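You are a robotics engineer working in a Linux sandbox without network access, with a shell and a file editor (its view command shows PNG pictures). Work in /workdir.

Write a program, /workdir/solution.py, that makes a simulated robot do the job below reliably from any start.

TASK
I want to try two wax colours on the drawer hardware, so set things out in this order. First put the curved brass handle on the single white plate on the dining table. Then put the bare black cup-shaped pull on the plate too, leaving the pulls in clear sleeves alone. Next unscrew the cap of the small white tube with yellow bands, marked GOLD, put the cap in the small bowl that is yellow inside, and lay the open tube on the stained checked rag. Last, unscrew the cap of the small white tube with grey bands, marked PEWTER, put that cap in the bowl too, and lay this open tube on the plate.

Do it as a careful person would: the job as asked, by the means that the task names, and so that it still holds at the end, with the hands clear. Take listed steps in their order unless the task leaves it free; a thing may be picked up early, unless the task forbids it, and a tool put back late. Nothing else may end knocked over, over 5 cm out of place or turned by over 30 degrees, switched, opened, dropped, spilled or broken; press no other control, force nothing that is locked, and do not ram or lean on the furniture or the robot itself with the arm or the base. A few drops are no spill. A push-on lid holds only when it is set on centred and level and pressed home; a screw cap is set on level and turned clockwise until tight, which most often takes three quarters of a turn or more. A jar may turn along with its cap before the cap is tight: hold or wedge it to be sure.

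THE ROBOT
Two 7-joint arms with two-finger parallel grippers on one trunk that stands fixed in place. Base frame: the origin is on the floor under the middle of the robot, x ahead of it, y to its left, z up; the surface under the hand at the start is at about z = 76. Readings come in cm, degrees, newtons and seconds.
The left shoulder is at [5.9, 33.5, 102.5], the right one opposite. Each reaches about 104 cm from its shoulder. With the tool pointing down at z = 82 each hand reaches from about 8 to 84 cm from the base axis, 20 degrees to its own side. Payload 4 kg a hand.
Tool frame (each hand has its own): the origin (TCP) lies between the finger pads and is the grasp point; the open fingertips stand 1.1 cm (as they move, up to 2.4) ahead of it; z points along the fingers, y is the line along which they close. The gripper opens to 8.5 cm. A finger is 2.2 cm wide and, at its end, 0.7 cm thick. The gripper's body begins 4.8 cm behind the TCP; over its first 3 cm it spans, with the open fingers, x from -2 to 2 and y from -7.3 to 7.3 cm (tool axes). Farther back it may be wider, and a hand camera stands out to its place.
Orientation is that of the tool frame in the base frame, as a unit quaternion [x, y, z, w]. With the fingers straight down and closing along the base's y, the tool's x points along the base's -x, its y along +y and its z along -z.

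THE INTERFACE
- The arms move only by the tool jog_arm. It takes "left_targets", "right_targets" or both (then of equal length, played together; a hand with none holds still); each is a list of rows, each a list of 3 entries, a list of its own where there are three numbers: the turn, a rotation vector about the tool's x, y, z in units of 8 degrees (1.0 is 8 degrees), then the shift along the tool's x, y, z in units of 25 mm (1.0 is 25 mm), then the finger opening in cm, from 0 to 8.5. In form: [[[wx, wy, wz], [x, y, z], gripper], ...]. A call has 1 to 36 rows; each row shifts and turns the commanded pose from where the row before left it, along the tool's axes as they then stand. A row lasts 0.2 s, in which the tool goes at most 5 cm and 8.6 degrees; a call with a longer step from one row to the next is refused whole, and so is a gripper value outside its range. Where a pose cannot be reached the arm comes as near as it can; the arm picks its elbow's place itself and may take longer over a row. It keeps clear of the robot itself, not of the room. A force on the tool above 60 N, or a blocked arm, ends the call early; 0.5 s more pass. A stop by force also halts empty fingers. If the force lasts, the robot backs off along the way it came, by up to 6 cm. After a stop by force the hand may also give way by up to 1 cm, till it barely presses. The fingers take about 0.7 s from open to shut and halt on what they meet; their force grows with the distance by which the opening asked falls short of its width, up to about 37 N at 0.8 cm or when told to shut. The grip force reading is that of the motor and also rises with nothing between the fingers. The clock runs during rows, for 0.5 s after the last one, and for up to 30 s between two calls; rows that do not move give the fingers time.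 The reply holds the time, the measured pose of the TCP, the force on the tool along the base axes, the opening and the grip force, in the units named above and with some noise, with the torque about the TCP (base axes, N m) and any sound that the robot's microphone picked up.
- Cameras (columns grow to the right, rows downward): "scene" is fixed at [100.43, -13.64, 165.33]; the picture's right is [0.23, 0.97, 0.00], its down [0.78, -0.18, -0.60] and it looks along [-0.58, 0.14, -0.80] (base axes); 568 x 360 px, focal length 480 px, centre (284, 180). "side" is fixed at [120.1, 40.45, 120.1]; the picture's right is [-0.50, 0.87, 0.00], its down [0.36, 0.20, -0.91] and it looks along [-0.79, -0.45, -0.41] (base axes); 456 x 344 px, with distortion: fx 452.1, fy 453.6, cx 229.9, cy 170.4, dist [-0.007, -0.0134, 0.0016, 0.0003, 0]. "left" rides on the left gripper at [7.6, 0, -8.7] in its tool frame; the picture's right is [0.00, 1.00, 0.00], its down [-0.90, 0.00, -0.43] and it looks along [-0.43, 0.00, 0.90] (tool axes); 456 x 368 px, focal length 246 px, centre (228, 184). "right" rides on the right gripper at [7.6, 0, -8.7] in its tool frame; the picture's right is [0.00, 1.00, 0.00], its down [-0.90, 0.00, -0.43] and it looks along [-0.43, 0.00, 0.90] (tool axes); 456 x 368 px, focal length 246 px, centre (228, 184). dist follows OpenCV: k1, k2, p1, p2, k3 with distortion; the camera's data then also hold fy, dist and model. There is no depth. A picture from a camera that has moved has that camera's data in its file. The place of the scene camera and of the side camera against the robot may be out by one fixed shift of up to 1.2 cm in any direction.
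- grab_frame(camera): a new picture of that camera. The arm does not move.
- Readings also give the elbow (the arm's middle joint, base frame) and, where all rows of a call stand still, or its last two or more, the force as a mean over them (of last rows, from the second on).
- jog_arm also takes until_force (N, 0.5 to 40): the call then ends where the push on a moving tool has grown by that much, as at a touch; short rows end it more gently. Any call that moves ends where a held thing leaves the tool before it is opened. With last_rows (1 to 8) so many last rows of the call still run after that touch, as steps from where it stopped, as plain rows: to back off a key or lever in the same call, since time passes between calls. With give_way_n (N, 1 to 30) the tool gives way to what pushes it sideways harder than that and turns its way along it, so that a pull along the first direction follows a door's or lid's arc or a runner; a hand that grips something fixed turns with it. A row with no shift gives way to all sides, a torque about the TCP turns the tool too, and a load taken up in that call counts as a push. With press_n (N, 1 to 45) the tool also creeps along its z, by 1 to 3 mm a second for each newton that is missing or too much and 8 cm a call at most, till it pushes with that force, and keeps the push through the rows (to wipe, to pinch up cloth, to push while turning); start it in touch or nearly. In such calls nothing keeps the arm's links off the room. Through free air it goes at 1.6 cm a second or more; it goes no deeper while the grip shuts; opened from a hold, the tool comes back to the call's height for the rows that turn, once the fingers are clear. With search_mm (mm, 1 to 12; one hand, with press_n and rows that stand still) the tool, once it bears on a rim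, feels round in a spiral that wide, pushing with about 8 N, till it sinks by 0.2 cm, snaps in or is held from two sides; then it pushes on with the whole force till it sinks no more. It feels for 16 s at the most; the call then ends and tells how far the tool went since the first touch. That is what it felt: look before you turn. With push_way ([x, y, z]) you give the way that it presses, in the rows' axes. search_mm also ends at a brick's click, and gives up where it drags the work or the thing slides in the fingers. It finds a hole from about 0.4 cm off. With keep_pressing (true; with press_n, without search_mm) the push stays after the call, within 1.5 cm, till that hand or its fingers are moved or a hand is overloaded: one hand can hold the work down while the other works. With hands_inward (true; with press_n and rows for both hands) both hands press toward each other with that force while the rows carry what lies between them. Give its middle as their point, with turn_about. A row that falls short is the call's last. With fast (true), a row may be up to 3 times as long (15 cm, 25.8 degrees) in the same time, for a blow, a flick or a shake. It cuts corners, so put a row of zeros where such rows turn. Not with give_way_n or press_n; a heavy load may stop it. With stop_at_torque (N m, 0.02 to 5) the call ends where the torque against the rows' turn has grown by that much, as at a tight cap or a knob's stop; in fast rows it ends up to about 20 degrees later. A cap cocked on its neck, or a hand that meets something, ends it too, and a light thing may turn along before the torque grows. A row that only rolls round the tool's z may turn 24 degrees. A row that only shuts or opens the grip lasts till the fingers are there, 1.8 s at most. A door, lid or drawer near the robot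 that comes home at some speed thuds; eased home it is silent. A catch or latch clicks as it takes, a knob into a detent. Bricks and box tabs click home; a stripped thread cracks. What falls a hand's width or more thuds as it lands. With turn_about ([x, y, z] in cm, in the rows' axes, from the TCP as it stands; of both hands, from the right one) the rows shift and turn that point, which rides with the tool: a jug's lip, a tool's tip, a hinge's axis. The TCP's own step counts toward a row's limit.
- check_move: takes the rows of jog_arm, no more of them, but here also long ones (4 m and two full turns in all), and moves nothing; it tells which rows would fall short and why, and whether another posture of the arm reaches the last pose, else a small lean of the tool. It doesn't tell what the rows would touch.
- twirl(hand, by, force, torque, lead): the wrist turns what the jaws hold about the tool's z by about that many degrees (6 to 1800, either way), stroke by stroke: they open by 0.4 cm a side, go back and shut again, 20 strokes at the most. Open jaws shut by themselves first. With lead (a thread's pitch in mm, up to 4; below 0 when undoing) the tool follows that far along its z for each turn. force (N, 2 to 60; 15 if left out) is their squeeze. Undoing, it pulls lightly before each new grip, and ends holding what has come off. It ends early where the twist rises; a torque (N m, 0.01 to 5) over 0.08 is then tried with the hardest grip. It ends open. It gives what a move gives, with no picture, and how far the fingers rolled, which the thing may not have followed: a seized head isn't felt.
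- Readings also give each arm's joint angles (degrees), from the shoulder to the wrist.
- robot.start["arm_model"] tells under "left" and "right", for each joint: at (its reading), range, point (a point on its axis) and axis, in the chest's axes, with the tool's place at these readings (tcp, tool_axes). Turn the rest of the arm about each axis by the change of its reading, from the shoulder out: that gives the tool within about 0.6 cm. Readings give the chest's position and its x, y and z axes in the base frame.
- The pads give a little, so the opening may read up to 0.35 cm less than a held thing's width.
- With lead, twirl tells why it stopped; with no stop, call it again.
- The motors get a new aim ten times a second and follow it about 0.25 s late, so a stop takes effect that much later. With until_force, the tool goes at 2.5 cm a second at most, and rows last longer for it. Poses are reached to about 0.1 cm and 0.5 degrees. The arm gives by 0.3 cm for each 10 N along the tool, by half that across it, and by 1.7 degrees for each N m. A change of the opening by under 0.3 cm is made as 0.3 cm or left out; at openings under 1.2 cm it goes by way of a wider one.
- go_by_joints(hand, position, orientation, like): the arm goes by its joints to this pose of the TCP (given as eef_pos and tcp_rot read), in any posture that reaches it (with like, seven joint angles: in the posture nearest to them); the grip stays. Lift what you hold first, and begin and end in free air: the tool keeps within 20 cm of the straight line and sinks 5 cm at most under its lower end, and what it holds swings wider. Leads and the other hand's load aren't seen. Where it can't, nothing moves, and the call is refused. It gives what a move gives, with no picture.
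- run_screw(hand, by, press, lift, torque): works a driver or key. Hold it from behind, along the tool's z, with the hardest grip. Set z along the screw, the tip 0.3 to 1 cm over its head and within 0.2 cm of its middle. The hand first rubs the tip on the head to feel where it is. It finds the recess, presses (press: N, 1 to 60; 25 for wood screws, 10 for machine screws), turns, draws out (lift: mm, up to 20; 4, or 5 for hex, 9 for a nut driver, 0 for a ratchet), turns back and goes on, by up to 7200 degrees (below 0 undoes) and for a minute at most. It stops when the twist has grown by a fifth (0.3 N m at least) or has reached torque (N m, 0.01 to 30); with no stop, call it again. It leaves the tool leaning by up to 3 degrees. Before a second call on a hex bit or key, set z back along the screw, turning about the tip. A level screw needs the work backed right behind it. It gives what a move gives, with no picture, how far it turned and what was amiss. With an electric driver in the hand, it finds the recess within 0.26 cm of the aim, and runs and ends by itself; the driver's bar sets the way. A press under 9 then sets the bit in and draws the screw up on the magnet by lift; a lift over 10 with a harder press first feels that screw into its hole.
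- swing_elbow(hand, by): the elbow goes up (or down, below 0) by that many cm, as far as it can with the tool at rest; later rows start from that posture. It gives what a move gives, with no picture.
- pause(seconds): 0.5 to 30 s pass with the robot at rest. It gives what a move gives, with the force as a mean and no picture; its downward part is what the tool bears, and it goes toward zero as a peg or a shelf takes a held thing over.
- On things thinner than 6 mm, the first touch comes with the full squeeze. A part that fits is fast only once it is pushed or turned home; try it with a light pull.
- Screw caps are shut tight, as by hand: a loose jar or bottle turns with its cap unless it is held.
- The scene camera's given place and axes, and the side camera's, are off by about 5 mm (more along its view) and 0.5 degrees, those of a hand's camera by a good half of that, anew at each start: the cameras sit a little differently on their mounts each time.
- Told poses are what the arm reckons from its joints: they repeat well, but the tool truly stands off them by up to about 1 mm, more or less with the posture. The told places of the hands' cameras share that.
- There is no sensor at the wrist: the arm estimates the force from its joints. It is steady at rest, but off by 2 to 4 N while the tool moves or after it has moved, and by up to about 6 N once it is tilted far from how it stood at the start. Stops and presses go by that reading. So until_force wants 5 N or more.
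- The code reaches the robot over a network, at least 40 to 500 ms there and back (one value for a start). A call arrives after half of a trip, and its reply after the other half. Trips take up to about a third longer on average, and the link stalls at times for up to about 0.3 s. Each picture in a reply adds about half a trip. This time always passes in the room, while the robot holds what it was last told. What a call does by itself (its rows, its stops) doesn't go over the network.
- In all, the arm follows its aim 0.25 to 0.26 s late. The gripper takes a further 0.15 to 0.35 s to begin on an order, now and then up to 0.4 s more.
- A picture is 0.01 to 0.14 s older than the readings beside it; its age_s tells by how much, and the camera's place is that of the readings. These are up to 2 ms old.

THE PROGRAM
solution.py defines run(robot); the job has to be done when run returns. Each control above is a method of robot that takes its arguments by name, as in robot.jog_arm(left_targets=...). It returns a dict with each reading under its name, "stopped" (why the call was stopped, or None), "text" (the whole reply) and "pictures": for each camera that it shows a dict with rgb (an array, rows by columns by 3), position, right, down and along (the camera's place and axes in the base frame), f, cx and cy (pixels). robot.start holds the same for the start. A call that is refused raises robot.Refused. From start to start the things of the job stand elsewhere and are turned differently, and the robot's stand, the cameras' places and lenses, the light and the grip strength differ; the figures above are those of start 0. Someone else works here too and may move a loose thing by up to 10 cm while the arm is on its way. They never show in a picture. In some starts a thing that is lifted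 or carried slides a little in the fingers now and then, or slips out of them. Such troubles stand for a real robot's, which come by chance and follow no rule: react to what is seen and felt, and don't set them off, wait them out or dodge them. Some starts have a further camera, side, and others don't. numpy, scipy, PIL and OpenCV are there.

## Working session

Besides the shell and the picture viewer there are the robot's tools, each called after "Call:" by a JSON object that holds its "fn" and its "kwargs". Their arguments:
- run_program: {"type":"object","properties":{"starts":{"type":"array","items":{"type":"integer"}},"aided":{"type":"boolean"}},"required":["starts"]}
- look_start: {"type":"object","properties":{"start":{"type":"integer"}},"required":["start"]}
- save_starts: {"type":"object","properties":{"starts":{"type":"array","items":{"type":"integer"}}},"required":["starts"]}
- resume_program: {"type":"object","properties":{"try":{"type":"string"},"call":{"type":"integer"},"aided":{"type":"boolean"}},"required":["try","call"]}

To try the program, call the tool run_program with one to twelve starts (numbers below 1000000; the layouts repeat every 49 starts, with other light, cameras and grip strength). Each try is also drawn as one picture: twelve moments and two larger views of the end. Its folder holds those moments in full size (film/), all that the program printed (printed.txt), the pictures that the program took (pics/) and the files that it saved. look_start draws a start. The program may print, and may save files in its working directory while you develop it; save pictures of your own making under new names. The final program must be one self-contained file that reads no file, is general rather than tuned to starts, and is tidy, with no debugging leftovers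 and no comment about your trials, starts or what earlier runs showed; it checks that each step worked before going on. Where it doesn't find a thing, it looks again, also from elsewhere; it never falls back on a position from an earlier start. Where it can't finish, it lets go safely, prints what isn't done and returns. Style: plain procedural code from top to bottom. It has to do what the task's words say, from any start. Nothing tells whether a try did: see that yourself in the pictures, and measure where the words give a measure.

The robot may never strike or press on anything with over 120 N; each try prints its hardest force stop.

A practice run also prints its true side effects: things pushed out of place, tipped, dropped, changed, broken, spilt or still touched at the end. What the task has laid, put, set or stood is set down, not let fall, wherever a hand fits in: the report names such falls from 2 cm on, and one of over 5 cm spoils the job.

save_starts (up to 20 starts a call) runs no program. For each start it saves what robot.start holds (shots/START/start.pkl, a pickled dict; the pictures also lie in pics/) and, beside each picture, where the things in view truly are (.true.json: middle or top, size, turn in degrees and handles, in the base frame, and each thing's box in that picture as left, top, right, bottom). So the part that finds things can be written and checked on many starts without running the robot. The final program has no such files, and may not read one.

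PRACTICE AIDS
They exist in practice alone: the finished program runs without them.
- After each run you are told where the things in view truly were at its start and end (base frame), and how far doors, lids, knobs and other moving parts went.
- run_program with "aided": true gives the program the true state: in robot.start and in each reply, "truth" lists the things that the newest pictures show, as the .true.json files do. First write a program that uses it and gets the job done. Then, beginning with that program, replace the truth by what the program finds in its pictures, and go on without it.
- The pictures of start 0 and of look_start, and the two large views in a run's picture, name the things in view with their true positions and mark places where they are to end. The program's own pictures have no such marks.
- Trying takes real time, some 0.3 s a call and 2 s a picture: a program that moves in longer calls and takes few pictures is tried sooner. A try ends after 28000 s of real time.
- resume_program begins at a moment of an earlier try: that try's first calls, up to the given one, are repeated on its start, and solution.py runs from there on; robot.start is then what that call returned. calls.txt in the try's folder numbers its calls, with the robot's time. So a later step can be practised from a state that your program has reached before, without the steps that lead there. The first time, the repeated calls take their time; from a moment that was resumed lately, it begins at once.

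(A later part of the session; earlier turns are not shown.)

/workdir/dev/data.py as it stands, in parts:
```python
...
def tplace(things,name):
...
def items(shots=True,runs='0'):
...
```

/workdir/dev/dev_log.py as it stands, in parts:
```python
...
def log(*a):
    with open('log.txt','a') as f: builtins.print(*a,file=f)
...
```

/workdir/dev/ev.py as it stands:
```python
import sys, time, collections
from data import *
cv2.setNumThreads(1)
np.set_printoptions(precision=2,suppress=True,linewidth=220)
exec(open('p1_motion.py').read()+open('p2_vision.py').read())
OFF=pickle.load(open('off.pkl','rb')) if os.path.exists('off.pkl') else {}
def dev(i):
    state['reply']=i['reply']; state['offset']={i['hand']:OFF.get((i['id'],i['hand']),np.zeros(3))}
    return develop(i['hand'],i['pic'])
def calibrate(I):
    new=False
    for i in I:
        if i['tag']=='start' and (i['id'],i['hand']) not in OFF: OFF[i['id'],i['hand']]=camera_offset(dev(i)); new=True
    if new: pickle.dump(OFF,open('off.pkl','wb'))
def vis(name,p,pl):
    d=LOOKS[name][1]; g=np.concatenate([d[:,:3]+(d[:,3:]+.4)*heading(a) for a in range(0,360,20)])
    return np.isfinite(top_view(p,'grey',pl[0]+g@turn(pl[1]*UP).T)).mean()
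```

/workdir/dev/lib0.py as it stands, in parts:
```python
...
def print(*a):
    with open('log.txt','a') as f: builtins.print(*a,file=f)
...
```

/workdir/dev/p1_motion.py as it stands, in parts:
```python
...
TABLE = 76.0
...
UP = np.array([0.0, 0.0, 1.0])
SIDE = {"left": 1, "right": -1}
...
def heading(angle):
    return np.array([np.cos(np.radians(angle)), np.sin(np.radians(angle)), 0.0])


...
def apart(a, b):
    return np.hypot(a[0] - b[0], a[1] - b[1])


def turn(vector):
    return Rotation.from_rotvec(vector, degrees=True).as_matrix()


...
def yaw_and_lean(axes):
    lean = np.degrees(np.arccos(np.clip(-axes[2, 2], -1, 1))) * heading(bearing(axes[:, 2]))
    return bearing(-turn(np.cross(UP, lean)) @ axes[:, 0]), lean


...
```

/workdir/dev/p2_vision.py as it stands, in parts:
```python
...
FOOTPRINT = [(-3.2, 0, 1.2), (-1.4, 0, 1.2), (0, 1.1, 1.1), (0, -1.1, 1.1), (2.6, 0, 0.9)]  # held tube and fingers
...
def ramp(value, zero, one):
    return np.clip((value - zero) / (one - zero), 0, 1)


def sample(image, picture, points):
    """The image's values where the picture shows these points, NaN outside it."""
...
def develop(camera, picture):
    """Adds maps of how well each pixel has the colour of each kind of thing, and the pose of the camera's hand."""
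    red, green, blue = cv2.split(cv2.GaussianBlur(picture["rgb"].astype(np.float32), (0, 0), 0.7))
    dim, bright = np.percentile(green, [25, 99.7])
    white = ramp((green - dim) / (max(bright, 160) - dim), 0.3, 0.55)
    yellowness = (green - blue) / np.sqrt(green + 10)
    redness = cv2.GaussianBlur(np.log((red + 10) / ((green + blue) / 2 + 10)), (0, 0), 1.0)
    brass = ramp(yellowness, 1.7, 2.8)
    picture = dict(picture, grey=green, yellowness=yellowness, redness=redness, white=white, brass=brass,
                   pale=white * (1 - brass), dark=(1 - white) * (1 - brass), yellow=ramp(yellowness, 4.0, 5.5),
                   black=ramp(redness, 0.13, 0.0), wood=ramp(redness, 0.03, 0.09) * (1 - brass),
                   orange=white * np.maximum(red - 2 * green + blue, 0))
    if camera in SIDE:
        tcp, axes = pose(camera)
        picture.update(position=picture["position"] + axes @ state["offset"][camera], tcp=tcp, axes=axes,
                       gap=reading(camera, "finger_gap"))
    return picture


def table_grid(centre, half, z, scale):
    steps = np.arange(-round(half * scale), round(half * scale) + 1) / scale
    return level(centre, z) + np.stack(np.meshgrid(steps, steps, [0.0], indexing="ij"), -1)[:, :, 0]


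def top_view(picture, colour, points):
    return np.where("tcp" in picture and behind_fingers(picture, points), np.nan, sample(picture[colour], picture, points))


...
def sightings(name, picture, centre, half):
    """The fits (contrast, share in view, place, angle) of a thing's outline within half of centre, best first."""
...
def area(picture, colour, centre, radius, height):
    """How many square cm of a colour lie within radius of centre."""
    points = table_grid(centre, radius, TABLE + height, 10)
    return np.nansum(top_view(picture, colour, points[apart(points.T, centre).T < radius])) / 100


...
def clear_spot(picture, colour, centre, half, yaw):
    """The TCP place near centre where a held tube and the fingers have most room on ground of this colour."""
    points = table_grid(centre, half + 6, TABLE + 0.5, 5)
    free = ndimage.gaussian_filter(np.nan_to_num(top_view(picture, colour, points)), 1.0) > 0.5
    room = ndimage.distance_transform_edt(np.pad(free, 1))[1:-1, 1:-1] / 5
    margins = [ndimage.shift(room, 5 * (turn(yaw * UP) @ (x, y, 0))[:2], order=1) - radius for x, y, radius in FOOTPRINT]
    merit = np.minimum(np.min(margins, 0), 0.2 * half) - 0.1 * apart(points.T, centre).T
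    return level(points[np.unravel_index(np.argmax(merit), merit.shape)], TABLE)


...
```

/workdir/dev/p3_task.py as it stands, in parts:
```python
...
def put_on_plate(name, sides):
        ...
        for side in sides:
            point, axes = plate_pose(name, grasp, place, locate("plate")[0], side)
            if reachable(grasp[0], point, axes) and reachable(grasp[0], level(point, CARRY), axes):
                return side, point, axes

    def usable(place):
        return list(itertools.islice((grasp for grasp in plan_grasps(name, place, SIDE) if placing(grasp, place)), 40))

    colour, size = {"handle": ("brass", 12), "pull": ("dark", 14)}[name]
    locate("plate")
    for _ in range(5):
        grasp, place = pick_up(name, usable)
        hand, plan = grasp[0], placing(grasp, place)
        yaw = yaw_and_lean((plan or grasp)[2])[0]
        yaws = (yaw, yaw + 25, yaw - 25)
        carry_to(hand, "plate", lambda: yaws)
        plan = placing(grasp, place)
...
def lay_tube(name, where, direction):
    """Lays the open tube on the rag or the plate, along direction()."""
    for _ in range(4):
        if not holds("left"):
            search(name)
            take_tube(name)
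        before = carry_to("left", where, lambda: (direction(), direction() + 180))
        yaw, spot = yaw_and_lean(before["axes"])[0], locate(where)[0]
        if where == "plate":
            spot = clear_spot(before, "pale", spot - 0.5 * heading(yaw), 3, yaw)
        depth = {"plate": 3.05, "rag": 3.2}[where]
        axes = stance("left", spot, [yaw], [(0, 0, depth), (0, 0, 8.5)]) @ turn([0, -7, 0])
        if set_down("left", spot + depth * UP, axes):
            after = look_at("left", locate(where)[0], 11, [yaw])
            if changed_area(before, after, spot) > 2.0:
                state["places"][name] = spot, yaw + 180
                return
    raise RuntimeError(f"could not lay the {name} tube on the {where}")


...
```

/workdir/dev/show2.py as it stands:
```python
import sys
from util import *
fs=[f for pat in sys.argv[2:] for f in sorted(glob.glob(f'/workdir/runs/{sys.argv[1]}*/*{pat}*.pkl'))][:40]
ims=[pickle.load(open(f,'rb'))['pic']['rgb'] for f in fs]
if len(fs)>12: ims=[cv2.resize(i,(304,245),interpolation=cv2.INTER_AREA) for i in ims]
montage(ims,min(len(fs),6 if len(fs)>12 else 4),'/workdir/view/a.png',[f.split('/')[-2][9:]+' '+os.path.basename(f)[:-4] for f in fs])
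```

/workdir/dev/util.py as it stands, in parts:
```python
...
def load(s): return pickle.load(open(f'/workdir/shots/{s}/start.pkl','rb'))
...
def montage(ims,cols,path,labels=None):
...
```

Call:
{"fn": "run_program", "kwargs": {"starts": [2,3,4,37], "aided": true}}

```text
start 2: the program ran to its end; ended at 370 s after 197 calls; force stops 0; side effects: none; picture: runs/019_start2/film.png
truly, at the start (base frame, cm): curved brass handle middle [63.5, 23.2, 76.5], turned 171.0 degrees; tea plate middle [30.0, -8.4, 77.0], turned 89.0 degrees; cup pull middle [68.5, 9.5, 77.1], turned -98.0 degrees; gold wax tube middle [46.6, -13.6, 76.7], turned 110.0 degrees; small bowl middle [30.6, -58.1, 78.3], turned -52.0 degrees; checked rag middle [42.9, 23.0, 76.3], its own corners [[37.8, 31.7, 76.8], [35.5, 21.0, 76.3], [52.8, 15.3, 76.1], [53.7, 19.9, 76.6]], 100% lying open; pewter wax tube middle [45.3, -24.0, 76.7], turned 120.0 degrees; tube cap middle [48.5, -22.1, 77.2], turned 120.0 degrees; tube cap middle [50.1, -12.3, 77.2], turned 110.0 degrees; pull sleeve middle [61.9, -24.3, 77.0], its own corners [[65.4, -16.6, 76.8], [56.2, -17.8, 76.4], [59.2, -32.1, 77.0], [67.3, -30.7, 77.0]], 92% lying open; wrapped cup pull middle [62.2, -25.4, 77.2], turned 100.0 degrees; pull sleeve middle [62.7, -6.8, 77.0], its own corners [[55.8, -11.7, 76.9], [64.4, -15.3, 76.4], [69.0, -1.4, 77.0], [61.2, 1.4, 77.0]], 93% lying open; wrapped cup pull middle [63.0, -5.7, 77.2], turned -110.0 degrees; empty sleeve middle [56.0, -42.8, 76.1], its own corners [[52.7, -51.2, 76.2], [61.9, -49.5, 76.3], [59.2, -34.8, 76.1], [50.2, -36.4, 76.3]], 100% lying open; pull sleeve middle [73.2, -40.0, 77.0], its own corners [[65.3, -37.2, 76.8], [67.3, -46.4, 76.4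], [81.3, -42.1, 77.0], [79.2, -34.2, 77.1]], 92% lying open; wrapped cup pull middle [74.3, -39.7, 77.2], turned -165.0 degrees
truly, at the end (base frame, cm): curved brass handle middle [34.4, -8.0, 78.0], turned -89.0 degrees; tea plate middle [29.6, -8.5, 77.0], turned 90.0 degrees; cup pull middle [26.6, -8.5, 77.6], turned 91.0 degrees; gold wax tube middle [43.4, 22.2, 76.9], turned -118.0 degrees; small bowl middle [30.6, -58.1, 78.3], turned -52.0 degrees; checked rag middle [42.9, 23.0, 76.3], its own corners [[37.8, 31.6, 76.9], [35.5, 21.0, 76.3], [52.7, 15.3, 76.1], [53.7, 19.9, 76.8]], 100% lying open; pewter wax tube middle [33.1, -7.9, 77.3], turned -175.0 degrees; empty sleeve middle [56.0, -42.8, 76.1], its own corners [[52.7, -51.2, 76.2], [61.9, -49.5, 76.3], [59.2, -34.8, 76.1], [50.2, -36.4, 76.3]], 100% lying open; wrapped cup pull middle [62.2, -25.4, 77.2], turned 100.0 degrees; pull sleeve middle [61.9, -24.3, 77.0], its own corners [[65.4, -16.6, 76.8], [56.2, -17.8, 76.4], [59.2, -32.1, 77.0], [67.3, -30.7, 77.0]], 92% lying open; tube cap middle [32.1, -57.9, 77.4], turned -164.0 degrees; tube cap middle [29.6, -58.4, 77.4], turned -162.0 degrees; pull sleeve middle [73.2, -40.0, 77.0], its own corners [[65.3, -37.2, 76.8], [67.3, -46.4, 76.4], [81.3, -42.1, 77.0], [79.2, -34.2, 77.1]], 92% lying open; wrapped cup pull middle [74.3, -39.7, 77.2], turned -165.0 degrees; pull sleeve middle [62.7, -6.8, 77.0], its own corners [[55.8, -11.7, 76.9], [64.4, -15.3, 76.4], [69.0, -1.4, 77.0], [61.2, 1.4, 77.0]], 93% lying open; machine screw middle [69.7, -58.1, 76.3], turned -20.0 degrees

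start 3: the program ran to its end; ended at 294 s after 155 calls; force stops 0; side effects: none; picture: runs/019_start3/film.png
truly, at the start (base frame, cm): curved brass handle middle [60.1, 6.2, 76.5], turned -20.0 degrees; tea plate middle [38.1, 0.4, 77.0], turned -179.0 degrees; cup pull middle [61.3, 25.1, 77.1], turned 121.0 degrees; gold wax tube middle [46.6, -13.6, 76.7], turned 110.0 degrees; small bowl middle [42.3, -58.6, 78.3], turned 112.0 degrees; checked rag middle [42.9, 23.0, 76.3], its own corners [[37.8, 31.7, 76.8], [35.5, 21.0, 76.3], [52.7, 15.3, 76.1], [53.7, 19.9, 76.6]], 100% lying open; pewter wax tube middle [45.3, -24.0, 76.7], turned 120.0 degrees; tube cap middle [48.6, -22.1, 77.2], turned 120.0 degrees; tube cap middle [50.1, -12.3, 77.2], turned 110.0 degrees; pull sleeve middle [62.0, -24.3, 77.0], its own corners [[65.4, -16.6, 76.8], [56.2, -17.8, 76.4], [59.2, -32.1, 77.0], [67.3, -30.7, 77.0]], 92% lying open; wrapped cup pull middle [62.2, -25.4, 77.2], turned 100.0 degrees; pull sleeve middle [62.7, -6.8, 77.0], its own corners [[55.8, -11.7, 76.9], [64.4, -15.2, 76.4], [69.0, -1.4, 77.0], [61.2, 1.5, 77.0]], 93% lying open; wrapped cup pull middle [63.0, -5.7, 77.2], turned -110.0 degrees; empty sleeve middle [56.0, -42.8, 76.1], its own corners [[52.7, -51.1, 76.2], [61.9, -49.5, 76.3], [59.2, -34.8, 76.1], [50.2, -36.4, 76.3]], 100% lying open; pull sleeve middle [73.3, -40.0, 77.0], its own corners [[65.3, -37.2, 76.8], [67.3, -46.3, 76.4], [81.3, -42.1, 77.0], [79.2, -34.1, 77.1]], 92% lying open; wrapped cup pull middle [74.4, -39.6, 77.2], turned -165.0 degrees
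truly, at the end (base frame, cm): curved brass handle middle [42.4, -0.1, 77.6], turned -78.0 degrees; tea plate middle [38.7, 0.4, 77.0], turned -179.0 degrees; cup pull middle [35.7, 0.3, 77.6], turned 93.0 degrees; gold wax tube middle [42.4, 22.2, 76.9], turned -118.0 degrees; small bowl middle [42.3, -58.6, 78.3], turned 112.0 degrees; checked rag middle [42.9, 23.0, 76.3], its own corners [[37.8, 31.6, 76.9], [35.5, 21.0, 76.3], [52.7, 15.3, 76.1], [53.7, 19.9, 76.7]], 100% lying open; pewter wax tube middle [41.6, -1.5, 78.1], turned -173.0 degrees; empty sleeve middle [56.0, -42.8, 76.1], its own corners [[52.7, -51.1, 76.2], [61.9, -49.5, 76.3], [59.2, -34.8, 76.1], [50.2, -36.4, 76.3]], 100% lying open; tube cap middle [43.6, -58.2, 77.4], turned -154.0 degrees; tube cap middle [41.2, -59.4, 77.4], turned -154.0 degrees; wrapped cup pull middle [62.2, -25.4, 77.2], turned 100.0 degrees; pull sleeve middle [62.0, -24.3, 77.0], its own corners [[65.4, -16.6, 76.8], [56.2, -17.8, 76.4], [59.2, -32.1, 77.0], [67.3, -30.7, 77.0]], 92% lying open; pull sleeve middle [73.3, -40.0, 77.0], its own corners [[65.3, -37.2, 76.8], [67.3, -46.3, 76.4], [81.3, -42.1, 77.0], [79.2, -34.1, 77.1]], 92% lying open; wrapped cup pull middle [74.4, -39.6, 77.2], turned -165.0 degrees; pull sleeve middle [62.7, -6.8, 77.0], its own corners [[55.8, -11.7, 76.9], [64.4, -15.2, 76.4], [69.0, -1.4, 77.0], [61.2, 1.5, 77.0]], 93% lying open; machine screw middle [69.7, -58.1, 76.3], turned -20.0 degrees

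start 4: the program ran to its end; ended at 306 s after 154 calls; force stops 0; side effects: none; picture: runs/019_start4/film.png
truly, at the start (base frame, cm): curved brass handle middle [67.6, 12.6, 76.5], turned -163.0 degrees; tea plate middle [43.9, 7.0, 77.0], turned 153.0 degrees; cup pull middle [64.2, 30.2, 77.1], turned 66.0 degrees; gold wax tube middle [51.6, -8.6, 76.7], turned 110.0 degrees; small bowl middle [34.2, -44.0, 78.3], turned -135.0 degrees; checked rag middle [47.9, 28.0, 76.3], its own corners [[42.8, 36.7, 76.8], [40.5, 26.0, 76.3], [57.8, 20.3, 76.1], [58.7, 24.9, 76.6]], 100% lying open; pewter wax tube middle [50.3, -19.0, 76.7], turned 120.0 degrees; tube cap middle [53.5, -17.1, 77.2], turned 120.0 degrees; tube cap middle [55.1, -7.3, 77.2], turned 110.0 degrees; pull sleeve middle [66.9, -19.3, 77.0], its own corners [[70.4, -11.6, 76.8], [61.2, -12.8, 76.4], [64.2, -27.1, 77.0], [72.3, -25.7, 77.0]], 92% lying open; wrapped cup pull middle [67.2, -20.4, 77.2], turned 100.0 degrees; pull sleeve middle [67.7, -1.8, 77.0], its own corners [[60.8, -6.7, 76.9], [69.4, -10.3, 76.4], [74.0, 3.6, 77.0], [66.2, 6.4, 77.0]], 93% lying open; wrapped cup pull middle [68.0, -0.7, 77.2], turned -110.0 degrees; empty sleeve middle [61.0, -37.8, 76.1], its own corners [[57.7, -46.2, 76.2], [66.9, -44.5, 76.3], [64.2, -29.8, 76.1], [55.2, -31.4, 76.3]], 100% lying open
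truly, at the end (base frame, cm): curved brass handle middle [46.0, 7.0, 77.1], turned -85.0 degrees; tea plate middle [44.8, 6.9, 77.0], turned 152.0 degrees; cup pull middle [64.2, 30.2, 77.1], turned 66.0 degrees; gold wax tube middle [51.6, -8.6, 76.7], turned 110.0 degrees; small bowl middle [34.2, -44.0, 78.3], turned -135.0 degrees; checked rag middle [47.9, 28.0, 76.3], its own corners [[42.8, 36.7, 76.8], [40.5, 26.0, 76.3], [57.8, 20.3, 76.1], [58.7, 24.9, 76.6]], 100% lying open; pewter wax tube middle [50.3, -19.0, 76.7], turned 120.0 degrees; empty sleeve middle [61.0, -37.8, 76.1], its own corners [[57.7, -46.2, 76.2], [66.9, -44.5, 76.3], [64.2, -29.8, 76.1], [55.2, -31.4, 76.3]], 100% lying open; tube cap middle [53.5, -17.1, 77.2], turned 120.0 degrees; wrapped cup pull middle [67.2, -20.4, 77.2], turned 100.0 degrees; pull sleeve middle [66.9, -19.3, 77.0], its own corners [[70.4, -11.6, 76.8], [61.2, -12.8, 76.4], [64.2, -27.1, 77.0], [72.3, -25.7, 77.0]], 92% lying open; tube cap middle [55.1, -7.3, 77.2], turned 110.0 degrees; pull sleeve middle [78.2, -35.0, 77.0], its own corners [[70.3, -32.2, 76.8], [72.3, -41.4, 76.4], [86.3, -37.1, 77.0], [84.2, -29.2, 77.1]], 92% lying open; wrapped cup pull middle [79.3, -34.7, 77.2], turned -165.0 degrees
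Stopped: could not put the handle on the plate. Not done: handle on the plate, pull on the plate, GOLD cap in the bowl, open GOLD tube on the rag, PEWTER cap in the bowl, open PEWTER tube on the plate.

start 37: the program ran to its end; ended at 228 s after 151 calls; force stops 0; side effects: none; picture: runs/019_start37/film.png
truly, at the start (base frame, cm): curved brass handle middle [52.0, 3.2, 76.5], turned -93.0 degrees; tea plate middle [30.3, 1.1, 77.0], turned -173.0 degrees; cup pull middle [78.4, 5.2, 77.1], turned -88.0 degrees; gold wax tube middle [46.6, -8.6, 76.7], turned 110.0 degrees; small bowl middle [29.4, -50.9, 78.3], turned 111.0 degrees; checked rag middle [42.9, 28.0, 76.3], its own corners [[37.8, 36.7, 76.8], [35.5, 26.0, 76.3], [52.8, 20.3, 76.1], [53.7, 24.9, 76.6]], 100% lying open; pewter wax tube middle [45.3, -19.0, 76.7], turned 120.0 degrees; tube cap middle [48.5, -17.1, 77.2], turned 120.0 degrees; pull sleeve middle [61.9, -19.3, 77.0], its own corners [[65.4, -11.6, 76.8], [56.2, -12.8, 76.4], [59.2, -27.1, 77.0], [67.3, -25.7, 77.0]], 92% lying open; wrapped cup pull middle [62.2, -20.4, 77.2], turned 100.0 degrees; tube cap middle [50.1, -7.3, 77.2], turned 110.0 degrees; empty sleeve middle [56.0, -37.8, 76.1], its own corners [[52.7, -46.2, 76.2], [61.9, -44.5, 76.3], [59.2, -29.8, 76.1], [50.2, -31.4, 76.3]], 100% lying open; pull sleeve middle [62.7, -1.8, 77.0], its own corners [[55.8, -6.7, 76.9], [64.4, -10.3, 76.4], [69.0, 3.6, 77.0], [61.2, 6.4, 77.0]], 93% lying open; wrapped cup pull middle [63.0, -0.7, 77.2], turned -110.0 degrees; pull sleeve middle [73.2, -35.0, 77.0], its own corners [[65.3, -32.2, 76.8], [67.3, -41.4, 76.4], [81.3, -37.1, 77.0], [79.2, -29.2, 77.1]], 92% lying open; wrapped cup pull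 middle [74.3, -34.7, 77.2], turned -165.0 degrees
truly, at the end (base frame, cm): curved brass handle middle [37.2, 1.0, 78.0], turned -89.0 degrees; tea plate middle [32.6, 0.5, 77.0], turned -168.0 degrees; cup pull middle [78.4, 5.2, 77.1], turned -88.0 degrees; gold wax tube middle [46.6, -8.6, 76.7], turned 110.0 degrees; small bowl middle [29.4, -50.9, 78.3], turned 111.0 degrees; checked rag middle [42.9, 28.0, 76.3], its own corners [[37.8, 36.7, 76.8], [35.5, 26.0, 76.3], [52.8, 20.3, 76.1], [53.7, 24.9, 76.6]], 100% lying open; pewter wax tube middle [45.3, -19.0, 76.7], turned 120.0 degrees; empty sleeve middle [56.0, -37.8, 76.1], its own corners [[52.7, -46.2, 76.2], [61.9, -44.5, 76.3], [59.2, -29.8, 76.1], [50.2, -31.4, 76.3]], 100% lying open; tube cap middle [48.5, -17.1, 77.2], turned 120.0 degrees; wrapped cup pull middle [62.2, -20.4, 77.2], turned 100.0 degrees; pull sleeve middle [61.9, -19.3, 77.0], its own corners [[65.4, -11.6, 76.8], [56.2, -12.8, 76.4], [59.2, -27.1, 77.0], [67.3, -25.7, 77.0]], 92% lying open; tube cap middle [50.1, -7.3, 77.2], turned 110.0 degrees; pull sleeve middle [73.2, -35.0, 77.0], its own corners [[65.3, -32.2, 76.8], [67.3, -41.4, 76.4], [81.3, -37.1, 77.0], [79.2, -29.2, 77.1]], 92% lying open; wrapped cup pull middle [74.3, -34.7, 77.2], turned -165.0 degrees; machine screw middle [69.7, -53.1, 76.3], turned -20.0 degrees; machine screw middle [69.8, -56.4, 76.3], turned 8.0 degrees
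Stopped: could not put the handle on the plate. Not done: handle on the plate, pull on the plate, GOLD cap in the bowl, open GOLD tube on the rag, PEWTER cap in the bowl, open PEWTER tube on the plate.
```

```bash
cd /workdir; for s in 4 37 3 2; do echo == $s; grep -E "^(AREA|SEARCH|CHANGED|CLEAR|TUBE_TIP|DRAW|GO_)" runs/019_start$s/log.txt | cut -c1-70 | tr '\n' ';'; done; cd dev; python3 show2.py 019 putonplate laytube
```

```text
== 4
SEARCH handle (array([67.8, 11.3, 76. ]), np.int64(288));AREA brass 10.6;SEARCH handle (array([49.5,  6.8, 76. ]), np.int64(0));AREA brass 10.5;SEARCH handle (array([49.5,  7.1, 76. ]), np.int64(0));AREA brass 10.4;SEARCH handle (array([49.8,  7.5, 76. ]), np.int64(0));AREA brass 10.5;SEARCH handle (array([49.9,  7.8, 76. ]), np.int64(2));AREA brass 10.3;SEARCH handle (array([47.1,  7.2, 76. ]), np.int64(6));== 37
GO_ELBOW_UP left None;AREA brass 11.0;SEARCH handle (array([35.52,  0.92, 76.  ]), np.int64(0));AREA brass 10.6;SEARCH handle (array([34.52,  0.42, 76.  ]), np.int64(0));AREA brass 11.1;SEARCH handle (array([36.42,  0.62, 76.  ]), np.int64(0));AREA brass 10.6;SEARCH handle (array([37.52, -0.08, 76.  ]), np.int64(10));AREA brass 10.0;SEARCH handle (array([38.52,  1.02, 76.  ]), np.int64(0));== 3
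AREA brass 12.8;AREA dark 47.6;SEARCH bowl (array([ 42.4, -58.8,  76. ]), np.int64(0));TUBE_TIP [3.71 0.05 1.25] 1.52;TUBE_TIP [3.09 0.28 1.25] 0.76;DRAW_CAP True;AREA pale 1.9;CHANGED_AREA 29.4;TUBE_TIP [ 3.65 -0.    1.25] 1.5;TUBE_TIP [3.24 0.31 1.25] 0.76;DRAW_CAP True;AREA pale 3.8;CLEAR_SPOT pale [ 2.4 -1.4  0. ];CHANGED_AREA 33.0;== 2
SEARCH plate (array([29.9, -8.3, 76. ]), np.int64(0));AREA brass 10.6;SEARCH handle (array([36.1, -8.8, 76. ]), np.int64(-2));AREA brass 12.2;SEARCH pull (array([68.7,  9.4, 76. ]), np.int64(-8));AREA dark 43.5;SEARCH bowl (array([ 30.5, -58.1,  76. ]), np.int64(0));TUBE_TIP [ 3.6  -0.03  1.25] 1.56;TUBE_TIP [3.06 0.16 1.25] 0.8;DRAW_CAP True;AREA pale 1.8;CHANGED_AREA 25.8;TUBE_TIP [3.79 0.06 1.25] 1.56;TUBE_TIP [2.91 0.18 1.25] 0.88;DRAW_CAP True;AREA pale 3.5;CLEAR_SPOT pale [3.2 0.6 0. ];CHANGED_AREA 30.1;
```

View /workdir/view/a.png

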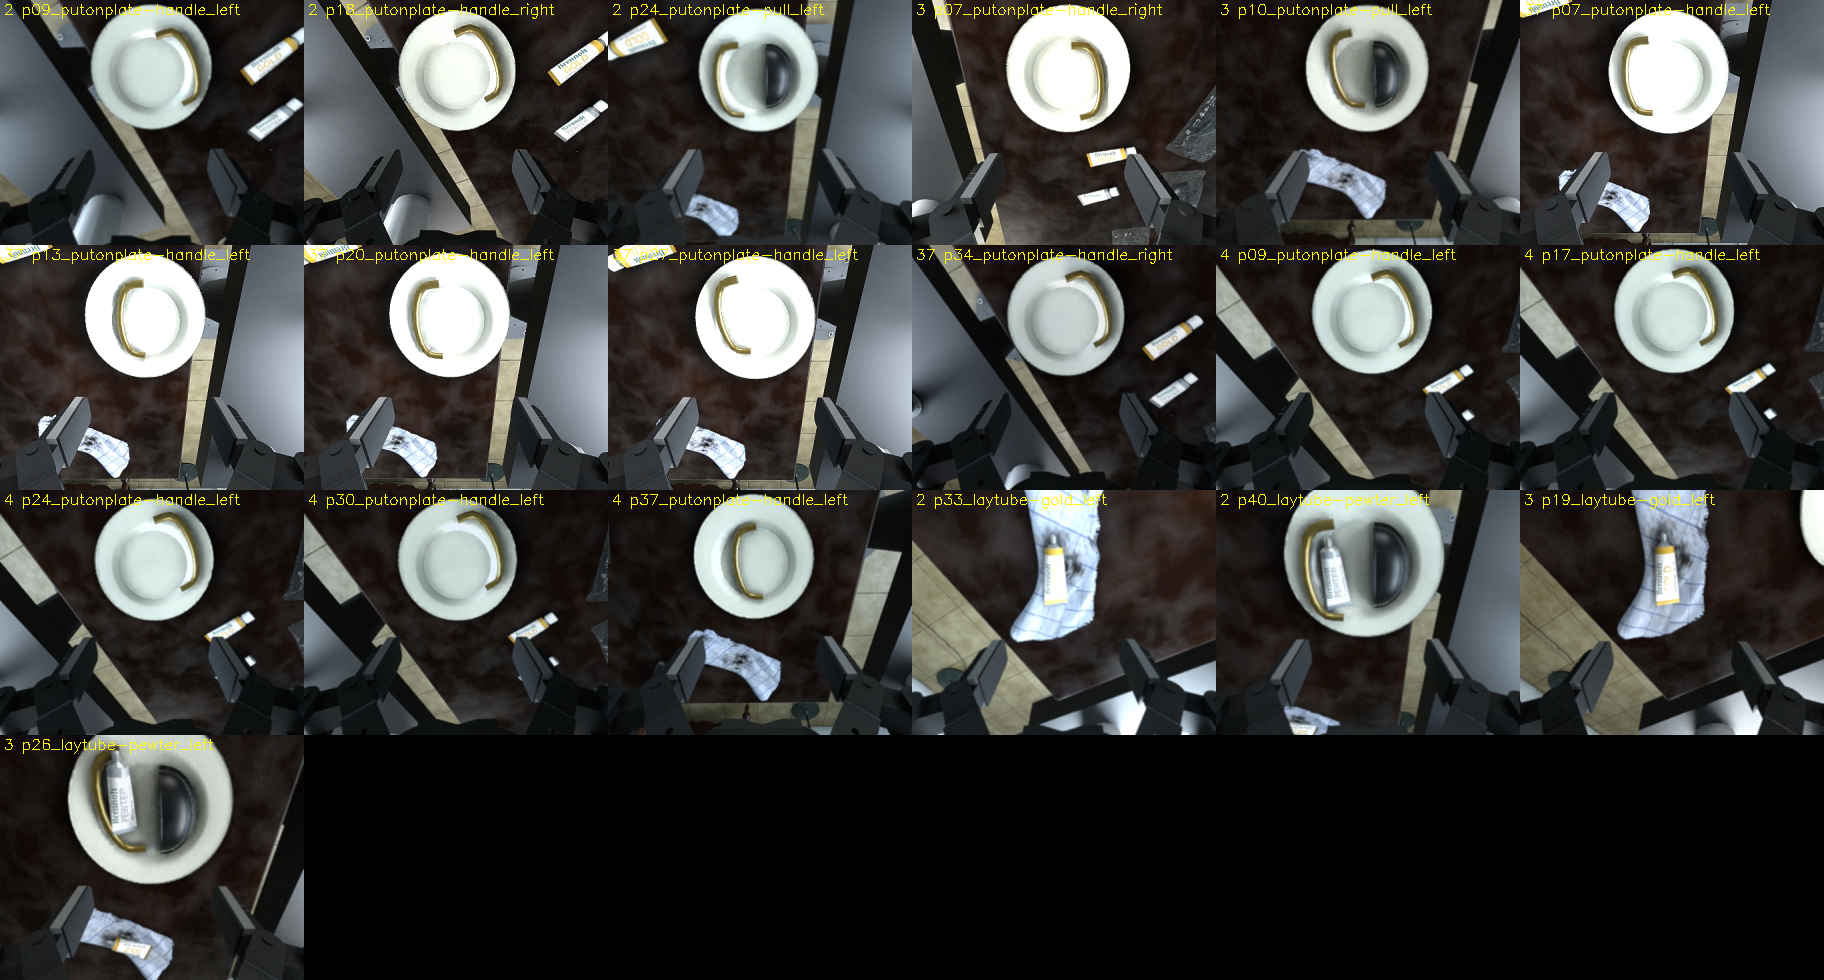

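```bash
cd /workdir/dev; export OMP_NUM_THREADS=1 OPENBLAS_NUM_THREADS=1; python3 - <<'EOF'
s=open('p2_vision.py').read()
s=s.replace("dim, bright = np.percentile(green, [25, 99.7])","dim, light, bright = np.percentile(green, [25, 95, 99.7])")
a=s.index('    picture = dict(picture, grey=green'); b=s.index('    if camera in SIDE:')
s=s[:a]+'''    dark = ramp(green / max(light, 1), 0.48, 0.36) * (1 - brass)
    picture = dict(picture, grey=green, yellowness=yellowness, redness=redness, white=white, brass=brass, dark=dark,
                   pale=white * (1 - brass), china=1 - dark - brass, yellow=ramp(yellowness, 4.0, 5.5),
                   black=ramp(redness, 0.13, 0.0), wood=ramp(redness, 0.03, 0.09) * (1 - brass),
                   orange=white * np.maximum(red - 2 * green + blue, 0))
'''+s[b:]
s=s.replace('''    merit = np.minimum(np.min(margins, 0), 0.2 * half) - 0.1 * apart(points.T, centre).T
''','''    merit = np.minimum(np.min(margins, 0), half ** 2 / 30) - (apart(points.T, centre).T / half) ** 2
''')
open('p2_vision.py','w').write(s)
s=open('p3_task.py').read()
s=s.replace('{"handle": ("brass", 12), "pull": ("dark", 14)}','{"handle": ("brass", 6), "pull": ("dark", 10)}')
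s=s.replace('clear_spot(before, "pale"','clear_spot(before, "china"')
open('p3_task.py','w').write(s)
s=open('ev.py').read()
s=s.replace("    if new: pickle","""        if (i['id'],i['hand']) not in OFF and i['id'][0]!='s':
            L=[l for l in open(f"/workdir/runs/{i['id']}/log.txt") if l.startswith('CAMERA_OFF')]
            for h,l in zip(SIDE,L): OFF[i['id'],h]=np.array(l.split('[')[1].split(']')[0].split(),float)
    if new: pickle""")
open('ev.py','w').write(s)
EOF
cat > ev5.py <<'EOF'
from ev import *
I=items(False); calibrate(I); ims=[];lab=[]
for i in [i for i in I if i['tag'] in('pull_check','putonplate-pull')][-24:]:
    p=dev(i); c=sightings('plate',p,p['tcp'],10)[0][2]; yaw=yaw_and_lean(p['axes'])[0]; yaw=90 if yaw>0 else -90
    sp=clear_spot(p,'china',c-.5*heading(yaw),3,yaw)
    g=table_grid(c,9,TABLE+.5,8)
    rgb=np.dstack([np.nan_to_num(sample(p['rgb'][...,k].astype(float),p,g)) for k in range(3)]).astype(np.uint8)
    f=np.dstack([(255*np.nan_to_num(top_view(p,'china',g),nan=.5)).astype(np.uint8)]*3)
    for x,y,r in FOOTPRINT:
        q=(sp-turn(yaw*UP)@(x,y,0)-c+9)*8; cv2.circle(rgb,(int(q[1]),int(q[0])),int(8*r),(255,0,0),1)
    ims+=[rgb,f]; lab+=[i['id'][2:],'%.0f %.0f'%(area(p,'brass',c,8,1.9),area(p,'dark',c,8,1.9))]
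montage(ims,12,'/workdir/view/a.png',lab)
for t in (('handle_check','putonplate-handle'),):
    A=[]
    for i in [i for i in I if i['tag'] in t]:
        p=dev(i); c=sightings('plate',p,p['tcp'],10)[0][2]; A.append((area(p,'brass',c,8,1.9),area(p,'dark',c,8,1.9)))
    print(np.min(A,0),np.max(A,0))
A=[]
for i in [i for i in I if i['tag'] in('bowl_check_cap','putcapinbowl')]:
    p=dev(i); c=sightings('bowl',p,p['tcp'],10)[0][2]; A.append(area(p,'pale',c,3.2,1.6))
print(np.sort(A))
EOF
python3 ev5.py
```

```text
[10.  0.] [13.07  5.81]
[0.   1.72 1.76 1.77 1.77 1.8  1.86 1.86 1.87 1.87 1.89 1.96 1.97 2.05 2.06 2.09 3.49 3.59 3.61 3.75 3.76 3.77 3.78 3.79 3.82 3.85 3.91 4.01 4.02 4.09 4.26]
```

View /workdir/view/a.png

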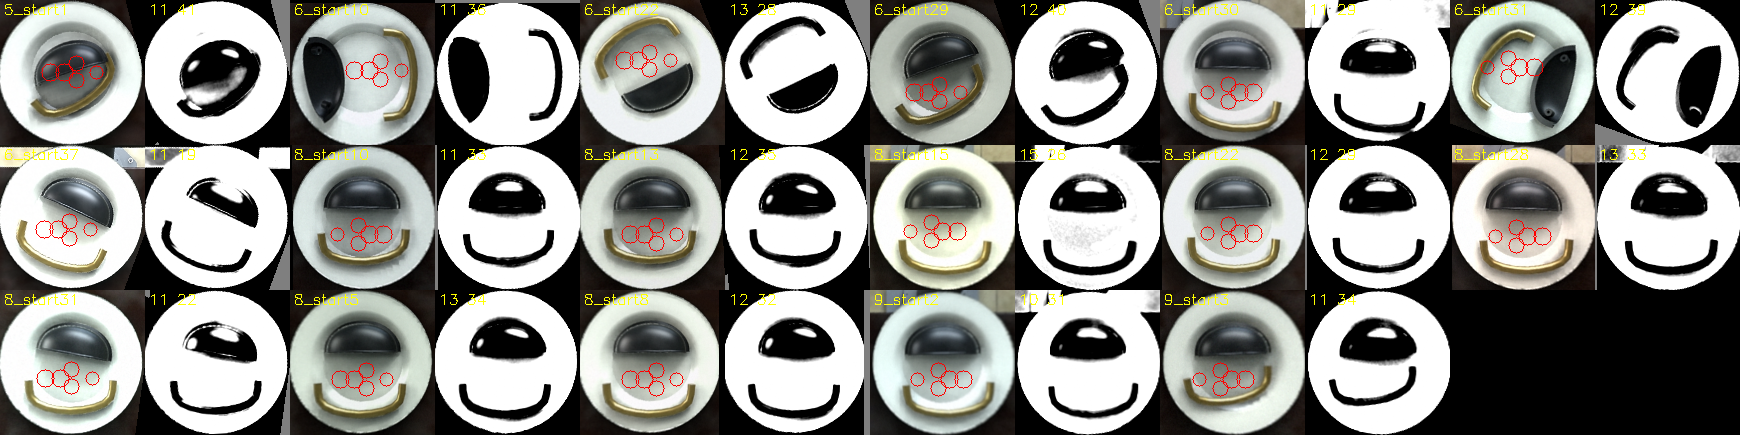

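Call:
{"fn": "save_starts", "kwargs": {"starts": [49,50,51,52,53,54,55,56,57,58,59,60,61,62,63,64,65,66,67,68]}}

```text
shots/49: start.pkl, pics/000_scene.true.json, pics/000_right.true.json, pics/000_left.true.json, pics/000_side.true.json
shots/50: start.pkl, pics/000_scene.true.json, pics/000_right.true.json, pics/000_left.true.json, pics/000_side.true.json
shots/51: start.pkl, pics/000_scene.true.json, pics/000_right.true.json, pics/000_left.true.json, pics/000_side.true.json
shots/52: start.pkl, pics/000_scene.true.json, pics/000_right.true.json, pics/000_left.true.json, pics/000_side.true.json
shots/53: start.pkl, pics/000_scene.true.json, pics/000_right.true.json, pics/000_left.true.json, pics/000_side.true.json
shots/54: start.pkl, pics/000_scene.true.json, pics/000_right.true.json, pics/000_left.true.json, pics/000_side.true.json
shots/55: start.pkl, pics/000_scene.true.json, pics/000_right.true.json, pics/000_left.true.json, pics/000_side.true.json
shots/56: start.pkl, pics/000_scene.true.json, pics/000_right.true.json, pics/000_left.true.json, pics/000_side.true.json
shots/57: start.pkl, pics/000_scene.true.json, pics/000_right.true.json, pics/000_left.true.json, pics/000_side.true.json
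shots/58: start.pkl, pics/000_scene.true.json, pics/000_right.true.json, pics/000_left.true.json, pics/000_side.true.json
shots/59: start.pkl, pics/000_scene.true.json, pics/000_right.true.json, pics/000_left.true.json, pics/000_side.true.json
shots/60: start.pkl, pics/000_scene.true.json, pics/000_right.true.json, pics/000_left.true.json, pics/000_side.true.json
shots/61: start.pkl, pics/000_scene.true.json, pics/000_right.true.json, pics/000_left.true.json, pics/000_side.true.json
shots/62: start.pkl, pics/000_scene.true.json, pics/000_right.true.json, pics/000_left.true.json, pics/000_side.true.json
shots/63: start.pkl, pics/000_scene.true.json, pics/000_right.true.json, pics/000_left.true.json, pics/000_side.true.json
shots/64: start.pkl, pics/000_scene.true.json, pics/000_right.true.json, pics/000_left.true.json, pics/000_side.true.json
shots/65: start.pkl, pics/000_scene.true.json, pics/000_right.true.json, pics/000_left.true.json, pics/000_side.true.json
shots/66: start.pkl, pics/000_scene.true.json, pics/000_right.true.json, pics/000_left.true.json, pics/000_side.true.json
shots/67: start.pkl, pics/000_scene.true.json, pics/000_right.true.json, pics/000_left.true.json, pics/000_side.true.json
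shots/68: start.pkl, pics/000_scene.true.json, pics/000_right.true.json, pics/000_left.true.json, pics/000_side.true.json
```

Call:
{"fn": "save_starts", "kwargs": {"starts": [69,70,71,72,73,74,75,76,77,78,79,80,81,82,83,84,85,86,87,98]}}

```text
shots/69: start.pkl, pics/000_scene.true.json, pics/000_right.true.json, pics/000_left.true.json, pics/000_side.true.json
shots/70: start.pkl, pics/000_scene.true.json, pics/000_right.true.json, pics/000_left.true.json, pics/000_side.true.json
shots/71: start.pkl, pics/000_scene.true.json, pics/000_right.true.json, pics/000_left.true.json, pics/000_side.true.json
shots/72: start.pkl, pics/000_scene.true.json, pics/000_right.true.json, pics/000_left.true.json, pics/000_side.true.json
shots/73: start.pkl, pics/000_scene.true.json, pics/000_right.true.json, pics/000_left.true.json, pics/000_side.true.json
shots/74: start.pkl, pics/000_scene.true.json, pics/000_right.true.json, pics/000_left.true.json, pics/000_side.true.json
shots/75: start.pkl, pics/000_scene.true.json, pics/000_right.true.json, pics/000_left.true.json, pics/000_side.true.json
shots/76: start.pkl, pics/000_scene.true.json, pics/000_right.true.json, pics/000_left.true.json, pics/000_side.true.json
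shots/77: start.pkl, pics/000_scene.true.json, pics/000_right.true.json, pics/000_left.true.json, pics/000_side.true.json
shots/78: start.pkl, pics/000_scene.true.json, pics/000_right.true.json, pics/000_left.true.json, pics/000_side.true.json
shots/79: start.pkl, pics/000_scene.true.json, pics/000_right.true.json, pics/000_left.true.json, pics/000_side.true.json
shots/80: start.pkl, pics/000_scene.true.json, pics/000_right.true.json, pics/000_left.true.json, pics/000_side.true.json
shots/81: start.pkl, pics/000_scene.true.json, pics/000_right.true.json, pics/000_left.true.json, pics/000_side.true.json
shots/82: start.pkl, pics/000_scene.true.json, pics/000_right.true.json, pics/000_left.true.json, pics/000_side.true.json
shots/83: start.pkl, pics/000_scene.true.json, pics/000_right.true.json, pics/000_left.true.json, pics/000_side.true.json
shots/84: start.pkl, pics/000_scene.true.json, pics/000_right.true.json, pics/000_left.true.json, pics/000_side.true.json
shots/85: start.pkl, pics/000_scene.true.json, pics/000_right.true.json, pics/000_left.true.json, pics/000_side.true.json
shots/86: start.pkl, pics/000_scene.true.json, pics/000_right.true.json, pics/000_left.true.json, pics/000_side.true.json
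shots/87: start.pkl, pics/000_scene.true.json, pics/000_right.true.json, pics/000_left.true.json, pics/000_side.true.json
shots/98: start.pkl, pics/000_scene.true.json, pics/000_right.true.json, pics/000_left.true.json, pics/000_side.true.json
```

Call:
{"fn": "save_starts", "kwargs": {"starts": [129,178,227,276,325,374,423,472,521,570,111,160,209,258,307,356,405,454,503,552]}}

```text
shots/129: start.pkl, pics/000_scene.true.json, pics/000_right.true.json, pics/000_left.true.json, pics/000_side.true.json
shots/178: start.pkl, pics/000_scene.true.json, pics/000_right.true.json, pics/000_left.true.json, pics/000_side.true.json
shots/227: start.pkl, pics/000_scene.true.json, pics/000_right.true.json, pics/000_left.true.json, pics/000_side.true.json
shots/276: start.pkl, pics/000_scene.true.json, pics/000_right.true.json, pics/000_left.true.json, pics/000_side.true.json
shots/325: start.pkl, pics/000_scene.true.json, pics/000_right.true.json, pics/000_left.true.json, pics/000_side.true.json
shots/374: start.pkl, pics/000_scene.true.json, pics/000_right.true.json, pics/000_left.true.json, pics/000_side.true.json
shots/423: start.pkl, pics/000_scene.true.json, pics/000_right.true.json, pics/000_left.true.json, pics/000_side.true.json
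shots/472: start.pkl, pics/000_scene.true.json, pics/000_right.true.json, pics/000_left.true.json, pics/000_side.true.json
shots/521: start.pkl, pics/000_scene.true.json, pics/000_right.true.json, pics/000_left.true.json, pics/000_side.true.json
shots/570: start.pkl, pics/000_scene.true.json, pics/000_right.true.json, pics/000_left.true.json, pics/000_side.true.json
shots/111: start.pkl, pics/000_scene.true.json, pics/000_right.true.json, pics/000_left.true.json, pics/000_side.true.json
shots/160: start.pkl, pics/000_scene.true.json, pics/000_right.true.json, pics/000_left.true.json, pics/000_side.true.json
shots/209: start.pkl, pics/000_scene.true.json, pics/000_right.true.json, pics/000_left.true.json, pics/000_side.true.json
shots/258: start.pkl, pics/000_scene.true.json, pics/000_right.true.json, pics/000_left.true.json, pics/000_side.true.json
shots/307: start.pkl, pics/000_scene.true.json, pics/000_right.true.json, pics/000_left.true.json, pics/000_side.true.json
shots/356: start.pkl, pics/000_scene.true.json, pics/000_right.true.json, pics/000_left.true.json, pics/000_side.true.json
shots/405: start.pkl, pics/000_scene.true.json, pics/000_right.true.json, pics/000_left.true.json, pics/000_side.true.json
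shots/454: start.pkl, pics/000_scene.true.json, pics/000_right.true.json, pics/000_left.true.json, pics/000_side.true.json
shots/503: start.pkl, pics/000_scene.true.json, pics/000_right.true.json, pics/000_left.true.json, pics/000_side.true.json
shots/552: start.pkl, pics/000_scene.true.json, pics/000_right.true.json, pics/000_left.true.json, pics/000_side.true.json
```

```bash
cd /workdir/dev; export OMP_NUM_THREADS=1 OPENBLAS_NUM_THREADS=1; cat > ev6.py <<'EOF'
from ev import *
I=[i for i in items(True,'none')]; calibrate(I)
print(len(I), np.percentile([OFF[i['id'],i['hand']] for i in I],[0,1,16,50,84,99,100],axis=0).T, sum(not OFF[i['id'],i['hand']].any() for i in I))
A=[]
def lr(v): return np.log(v[0]/v[1]),np.log(v[2]/v[1])
for i in I:
    p=dev(i); rgb=p['rgb'].astype(float)
    col=lambda P:np.nanmedian([top_view(dict(p,c=rgb[...,k]),'c',P).ravel() for k in range(3)],1)
    pads=np.array([(1.1,s*4.7,z) for s in(1,-1) for z in np.linspace(-2.2,.8,20)]); face=np.array([(x,s*4.38,z) for s in(1,-1) for z in np.linspace(-2,.6,10) for x in(-.6,-.3,0,.3,.6)])
    pc=[np.mean([sample(rgb[...,k],p,p['tcp']+q@p['axes'].T) for k in range(3)],1) for q in(pads,face)]
    pl=tplace(i['things'],'plate')[0]; plate=col(np.array([pl+7.3*heading(a)+1.9*UP for a in range(0,360,5)]))
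    tb=col(table_grid((52,8) if i['hand']=='left' else (46,-18),12,TABLE,2))
    A.append([pc[0][1],*lr(pc[0]),pc[1][1],*lr(pc[1]),plate[1],*lr(plate),tb[1],*lr(tb),np.log((tb[0]+10)/(tb[1:].mean()+10))])
A=np.array(A); np.set_printoptions(precision=3)
print('pad g,r,b | face | plate | table, redness'); print(np.nanpercentile(A,[0,2,16,50,84,98,100],axis=0))
ok=(A[:,6]<240)&(A[:,0]<240)
for k in(1,2): print(ok.sum(),A[ok,6+k].std(),(A[ok,6+k]-A[ok,k]).mean(),(A[ok,6+k]-A[ok,k]).std(),(A[ok,6+k]-A[ok,3+k]).mean(),(A[ok,6+k]-A[ok,3+k]).std())
print([(i['id'],i['hand'],np.round(i['reply'][i['hand']+'_joint angles']).tolist()) for i in I if abs(i['reply'][i['hand']+'_joint angles'][2])>70])
EOF
python3 ev6.py 2>&1 | grep -v -i warn
```

```text
  col=lambda P:np.nanmedian([top_view(dict(p,c=rgb[...,k]),'c',P).ravel() for k in range(3)],1)
198 [[-0.5  -0.38 -0.18  0.08  0.26  0.55  0.68]
 [-0.47 -0.43 -0.18  0.    0.18  0.43  0.5 ]
 [-0.8  -0.75 -0.31  0.03  0.38  0.88  1.1 ]] 0
pad g,r,b | face | plate | table, redness
[[159.174  -0.716  -0.05   24.438  -1.009  -0.07  182.509  -0.56   -0.073  15.379  -0.783  -0.232  -0.654]
 [169.36   -0.1    -0.019  25.531  -0.148  -0.037 210.959  -0.068  -0.061  19.346   0.123  -0.214   0.122]
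 [193.343  -0.062  -0.     32.158  -0.101  -0.014 232.768  -0.02   -0.015  25.249   0.173  -0.178   0.17 ]
 [230.775  -0.029   0.011  44.336  -0.065   0.023 254.111  -0.     -0.     32.121   0.221  -0.125   0.221]
 [254.149  -0.      0.05   62.071  -0.036   0.061 254.853   0.005   0.002  44.282   0.265  -0.087   0.263]
 [254.734   0.015   0.088  80.436   0.009   0.098 255.      0.028   0.022  60.096   0.312  -0.043   0.306]
 [254.777   0.093   0.113  90.809   0.07    0.437 255.      0.097   0.032  67.998   0.351   0.35    0.341]]
43 0.02794518985894728 0.031222830937693707 0.02197460433270814 0.06457267053299556 0.022354824065739652
43 0.021634780957734197 -0.03716201800487396 0.028629976968411772 -0.03930069357568844 0.02703435231825242
[('s6', 'left', [-38.0, 32.0, -72.0, 92.0, 31.0, 79.0, 143.0]), ('s7', 'left', [-34.0, 40.0, -74.0, 84.0, 38.0, 84.0, 140.0]), ('s8', 'left', [-25.0, 37.0, -74.0, 78.0, 35.0, 90.0, 135.0]), ('s10', 'left', [128.0, -41.0, 94.0, 97.0, 41.0, 82.0, 141.0]), ('s17', 'left', [-41.0, 26.0, -70.0, 87.0, 25.0, 84.0, 150.0]), ('s32', 'right', [-32.0, 35.0, -75.0, 84.0, 33.0, 86.0, 138.0]), ('s34', 'right', [-34.0, 36.0, -77.0, 86.0, 35.0, 86.0, 137.0]), ('s35', 'right', [-37.0, 34.0, -78.0, 85.0, 33.0, 88.0, 140.0]), ('s37', 'left', [-35.0, 29.0, -85.0, 90.0, 29.0, 88.0, 129.0]), ('s58', 'left', [140.0, -47.0, 84.0, 91.0, 47.0, 94.0, 125.0]), ('s59', 'left', [-50.0, 31.0, -83.0, 90.0, 31.0, 86.0, 145.0]), ('s60', 'left', [134.0, -49.0, 81.0, 96.0, 48.0, 93.0, 125.0]), ('s83', 'right', [-38.0, 33.0, -78.0, 84.0, 32.0, 88.0, 141.0]), ('s503', 'right', [-32.0, 32.0, -73.0, 82.0, 31.0, 88.0, 141.0])]
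```

```bash
cd /workdir/dev; export OMP_NUM_THREADS=1 OPENBLAS_NUM_THREADS=1; cat >> ev6.py <<'EOF'
ks=list(np.argsort(A[:,12])[:7])+list(np.argsort(-A[:,1])[:1])
for k in ks: print(I[k]['id'],I[k]['hand'],A[k])
s=int(I[ks[0]]['id'][1:]); d=load(s)
montage([I[k]['pic']['rgb'] for k in ks]+[cv2.resize(p['rgb'],(456,368)) for p in d['pictures'].values()],4,'/workdir/view/a.png',[I[k]['id']+I[k]['hand'] for k in ks]+list(d['pictures']))
EOF
python3 ev6.py 2>&1 | tail -8
```

```text
s66 right [230.84   -0.716   0.096  43.924  -1.009   0.437 254.777  -0.56   -0.     27.903  -0.783   0.35   -0.654]
s51 left [224.613  -0.168   0.095  39.403  -0.222   0.105 254.57   -0.082   0.     31.052   0.078  -0.06    0.081]
s98 left [191.536  -0.098   0.059  31.134  -0.125   0.047 241.961  -0.068  -0.001  28.439   0.087  -0.047   0.082]
s18 left [211.153  -0.111   0.094  34.032  -0.145   0.083 254.625  -0.001  -0.     27.441   0.131  -0.057   0.118]
s33 left [215.337  -0.113   0.113  36.987  -0.153   0.121 251.714  -0.069   0.011  33.654   0.173   0.033   0.123]
s98 right [254.667  -0.004   0.     61.514  -0.114   0.088 254.889   0.      0.     41.645   0.133  -0.04    0.124]
s209 right [246.498  -0.038   0.027  90.809  -0.124   0.078     nan     nan     nan  67.998   0.121  -0.044   0.125]
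s129 right [231.554   0.093  -0.043  61.06    0.07   -0.015 230.456   0.097  -0.042  40.931   0.333  -0.169   0.34 ]
```

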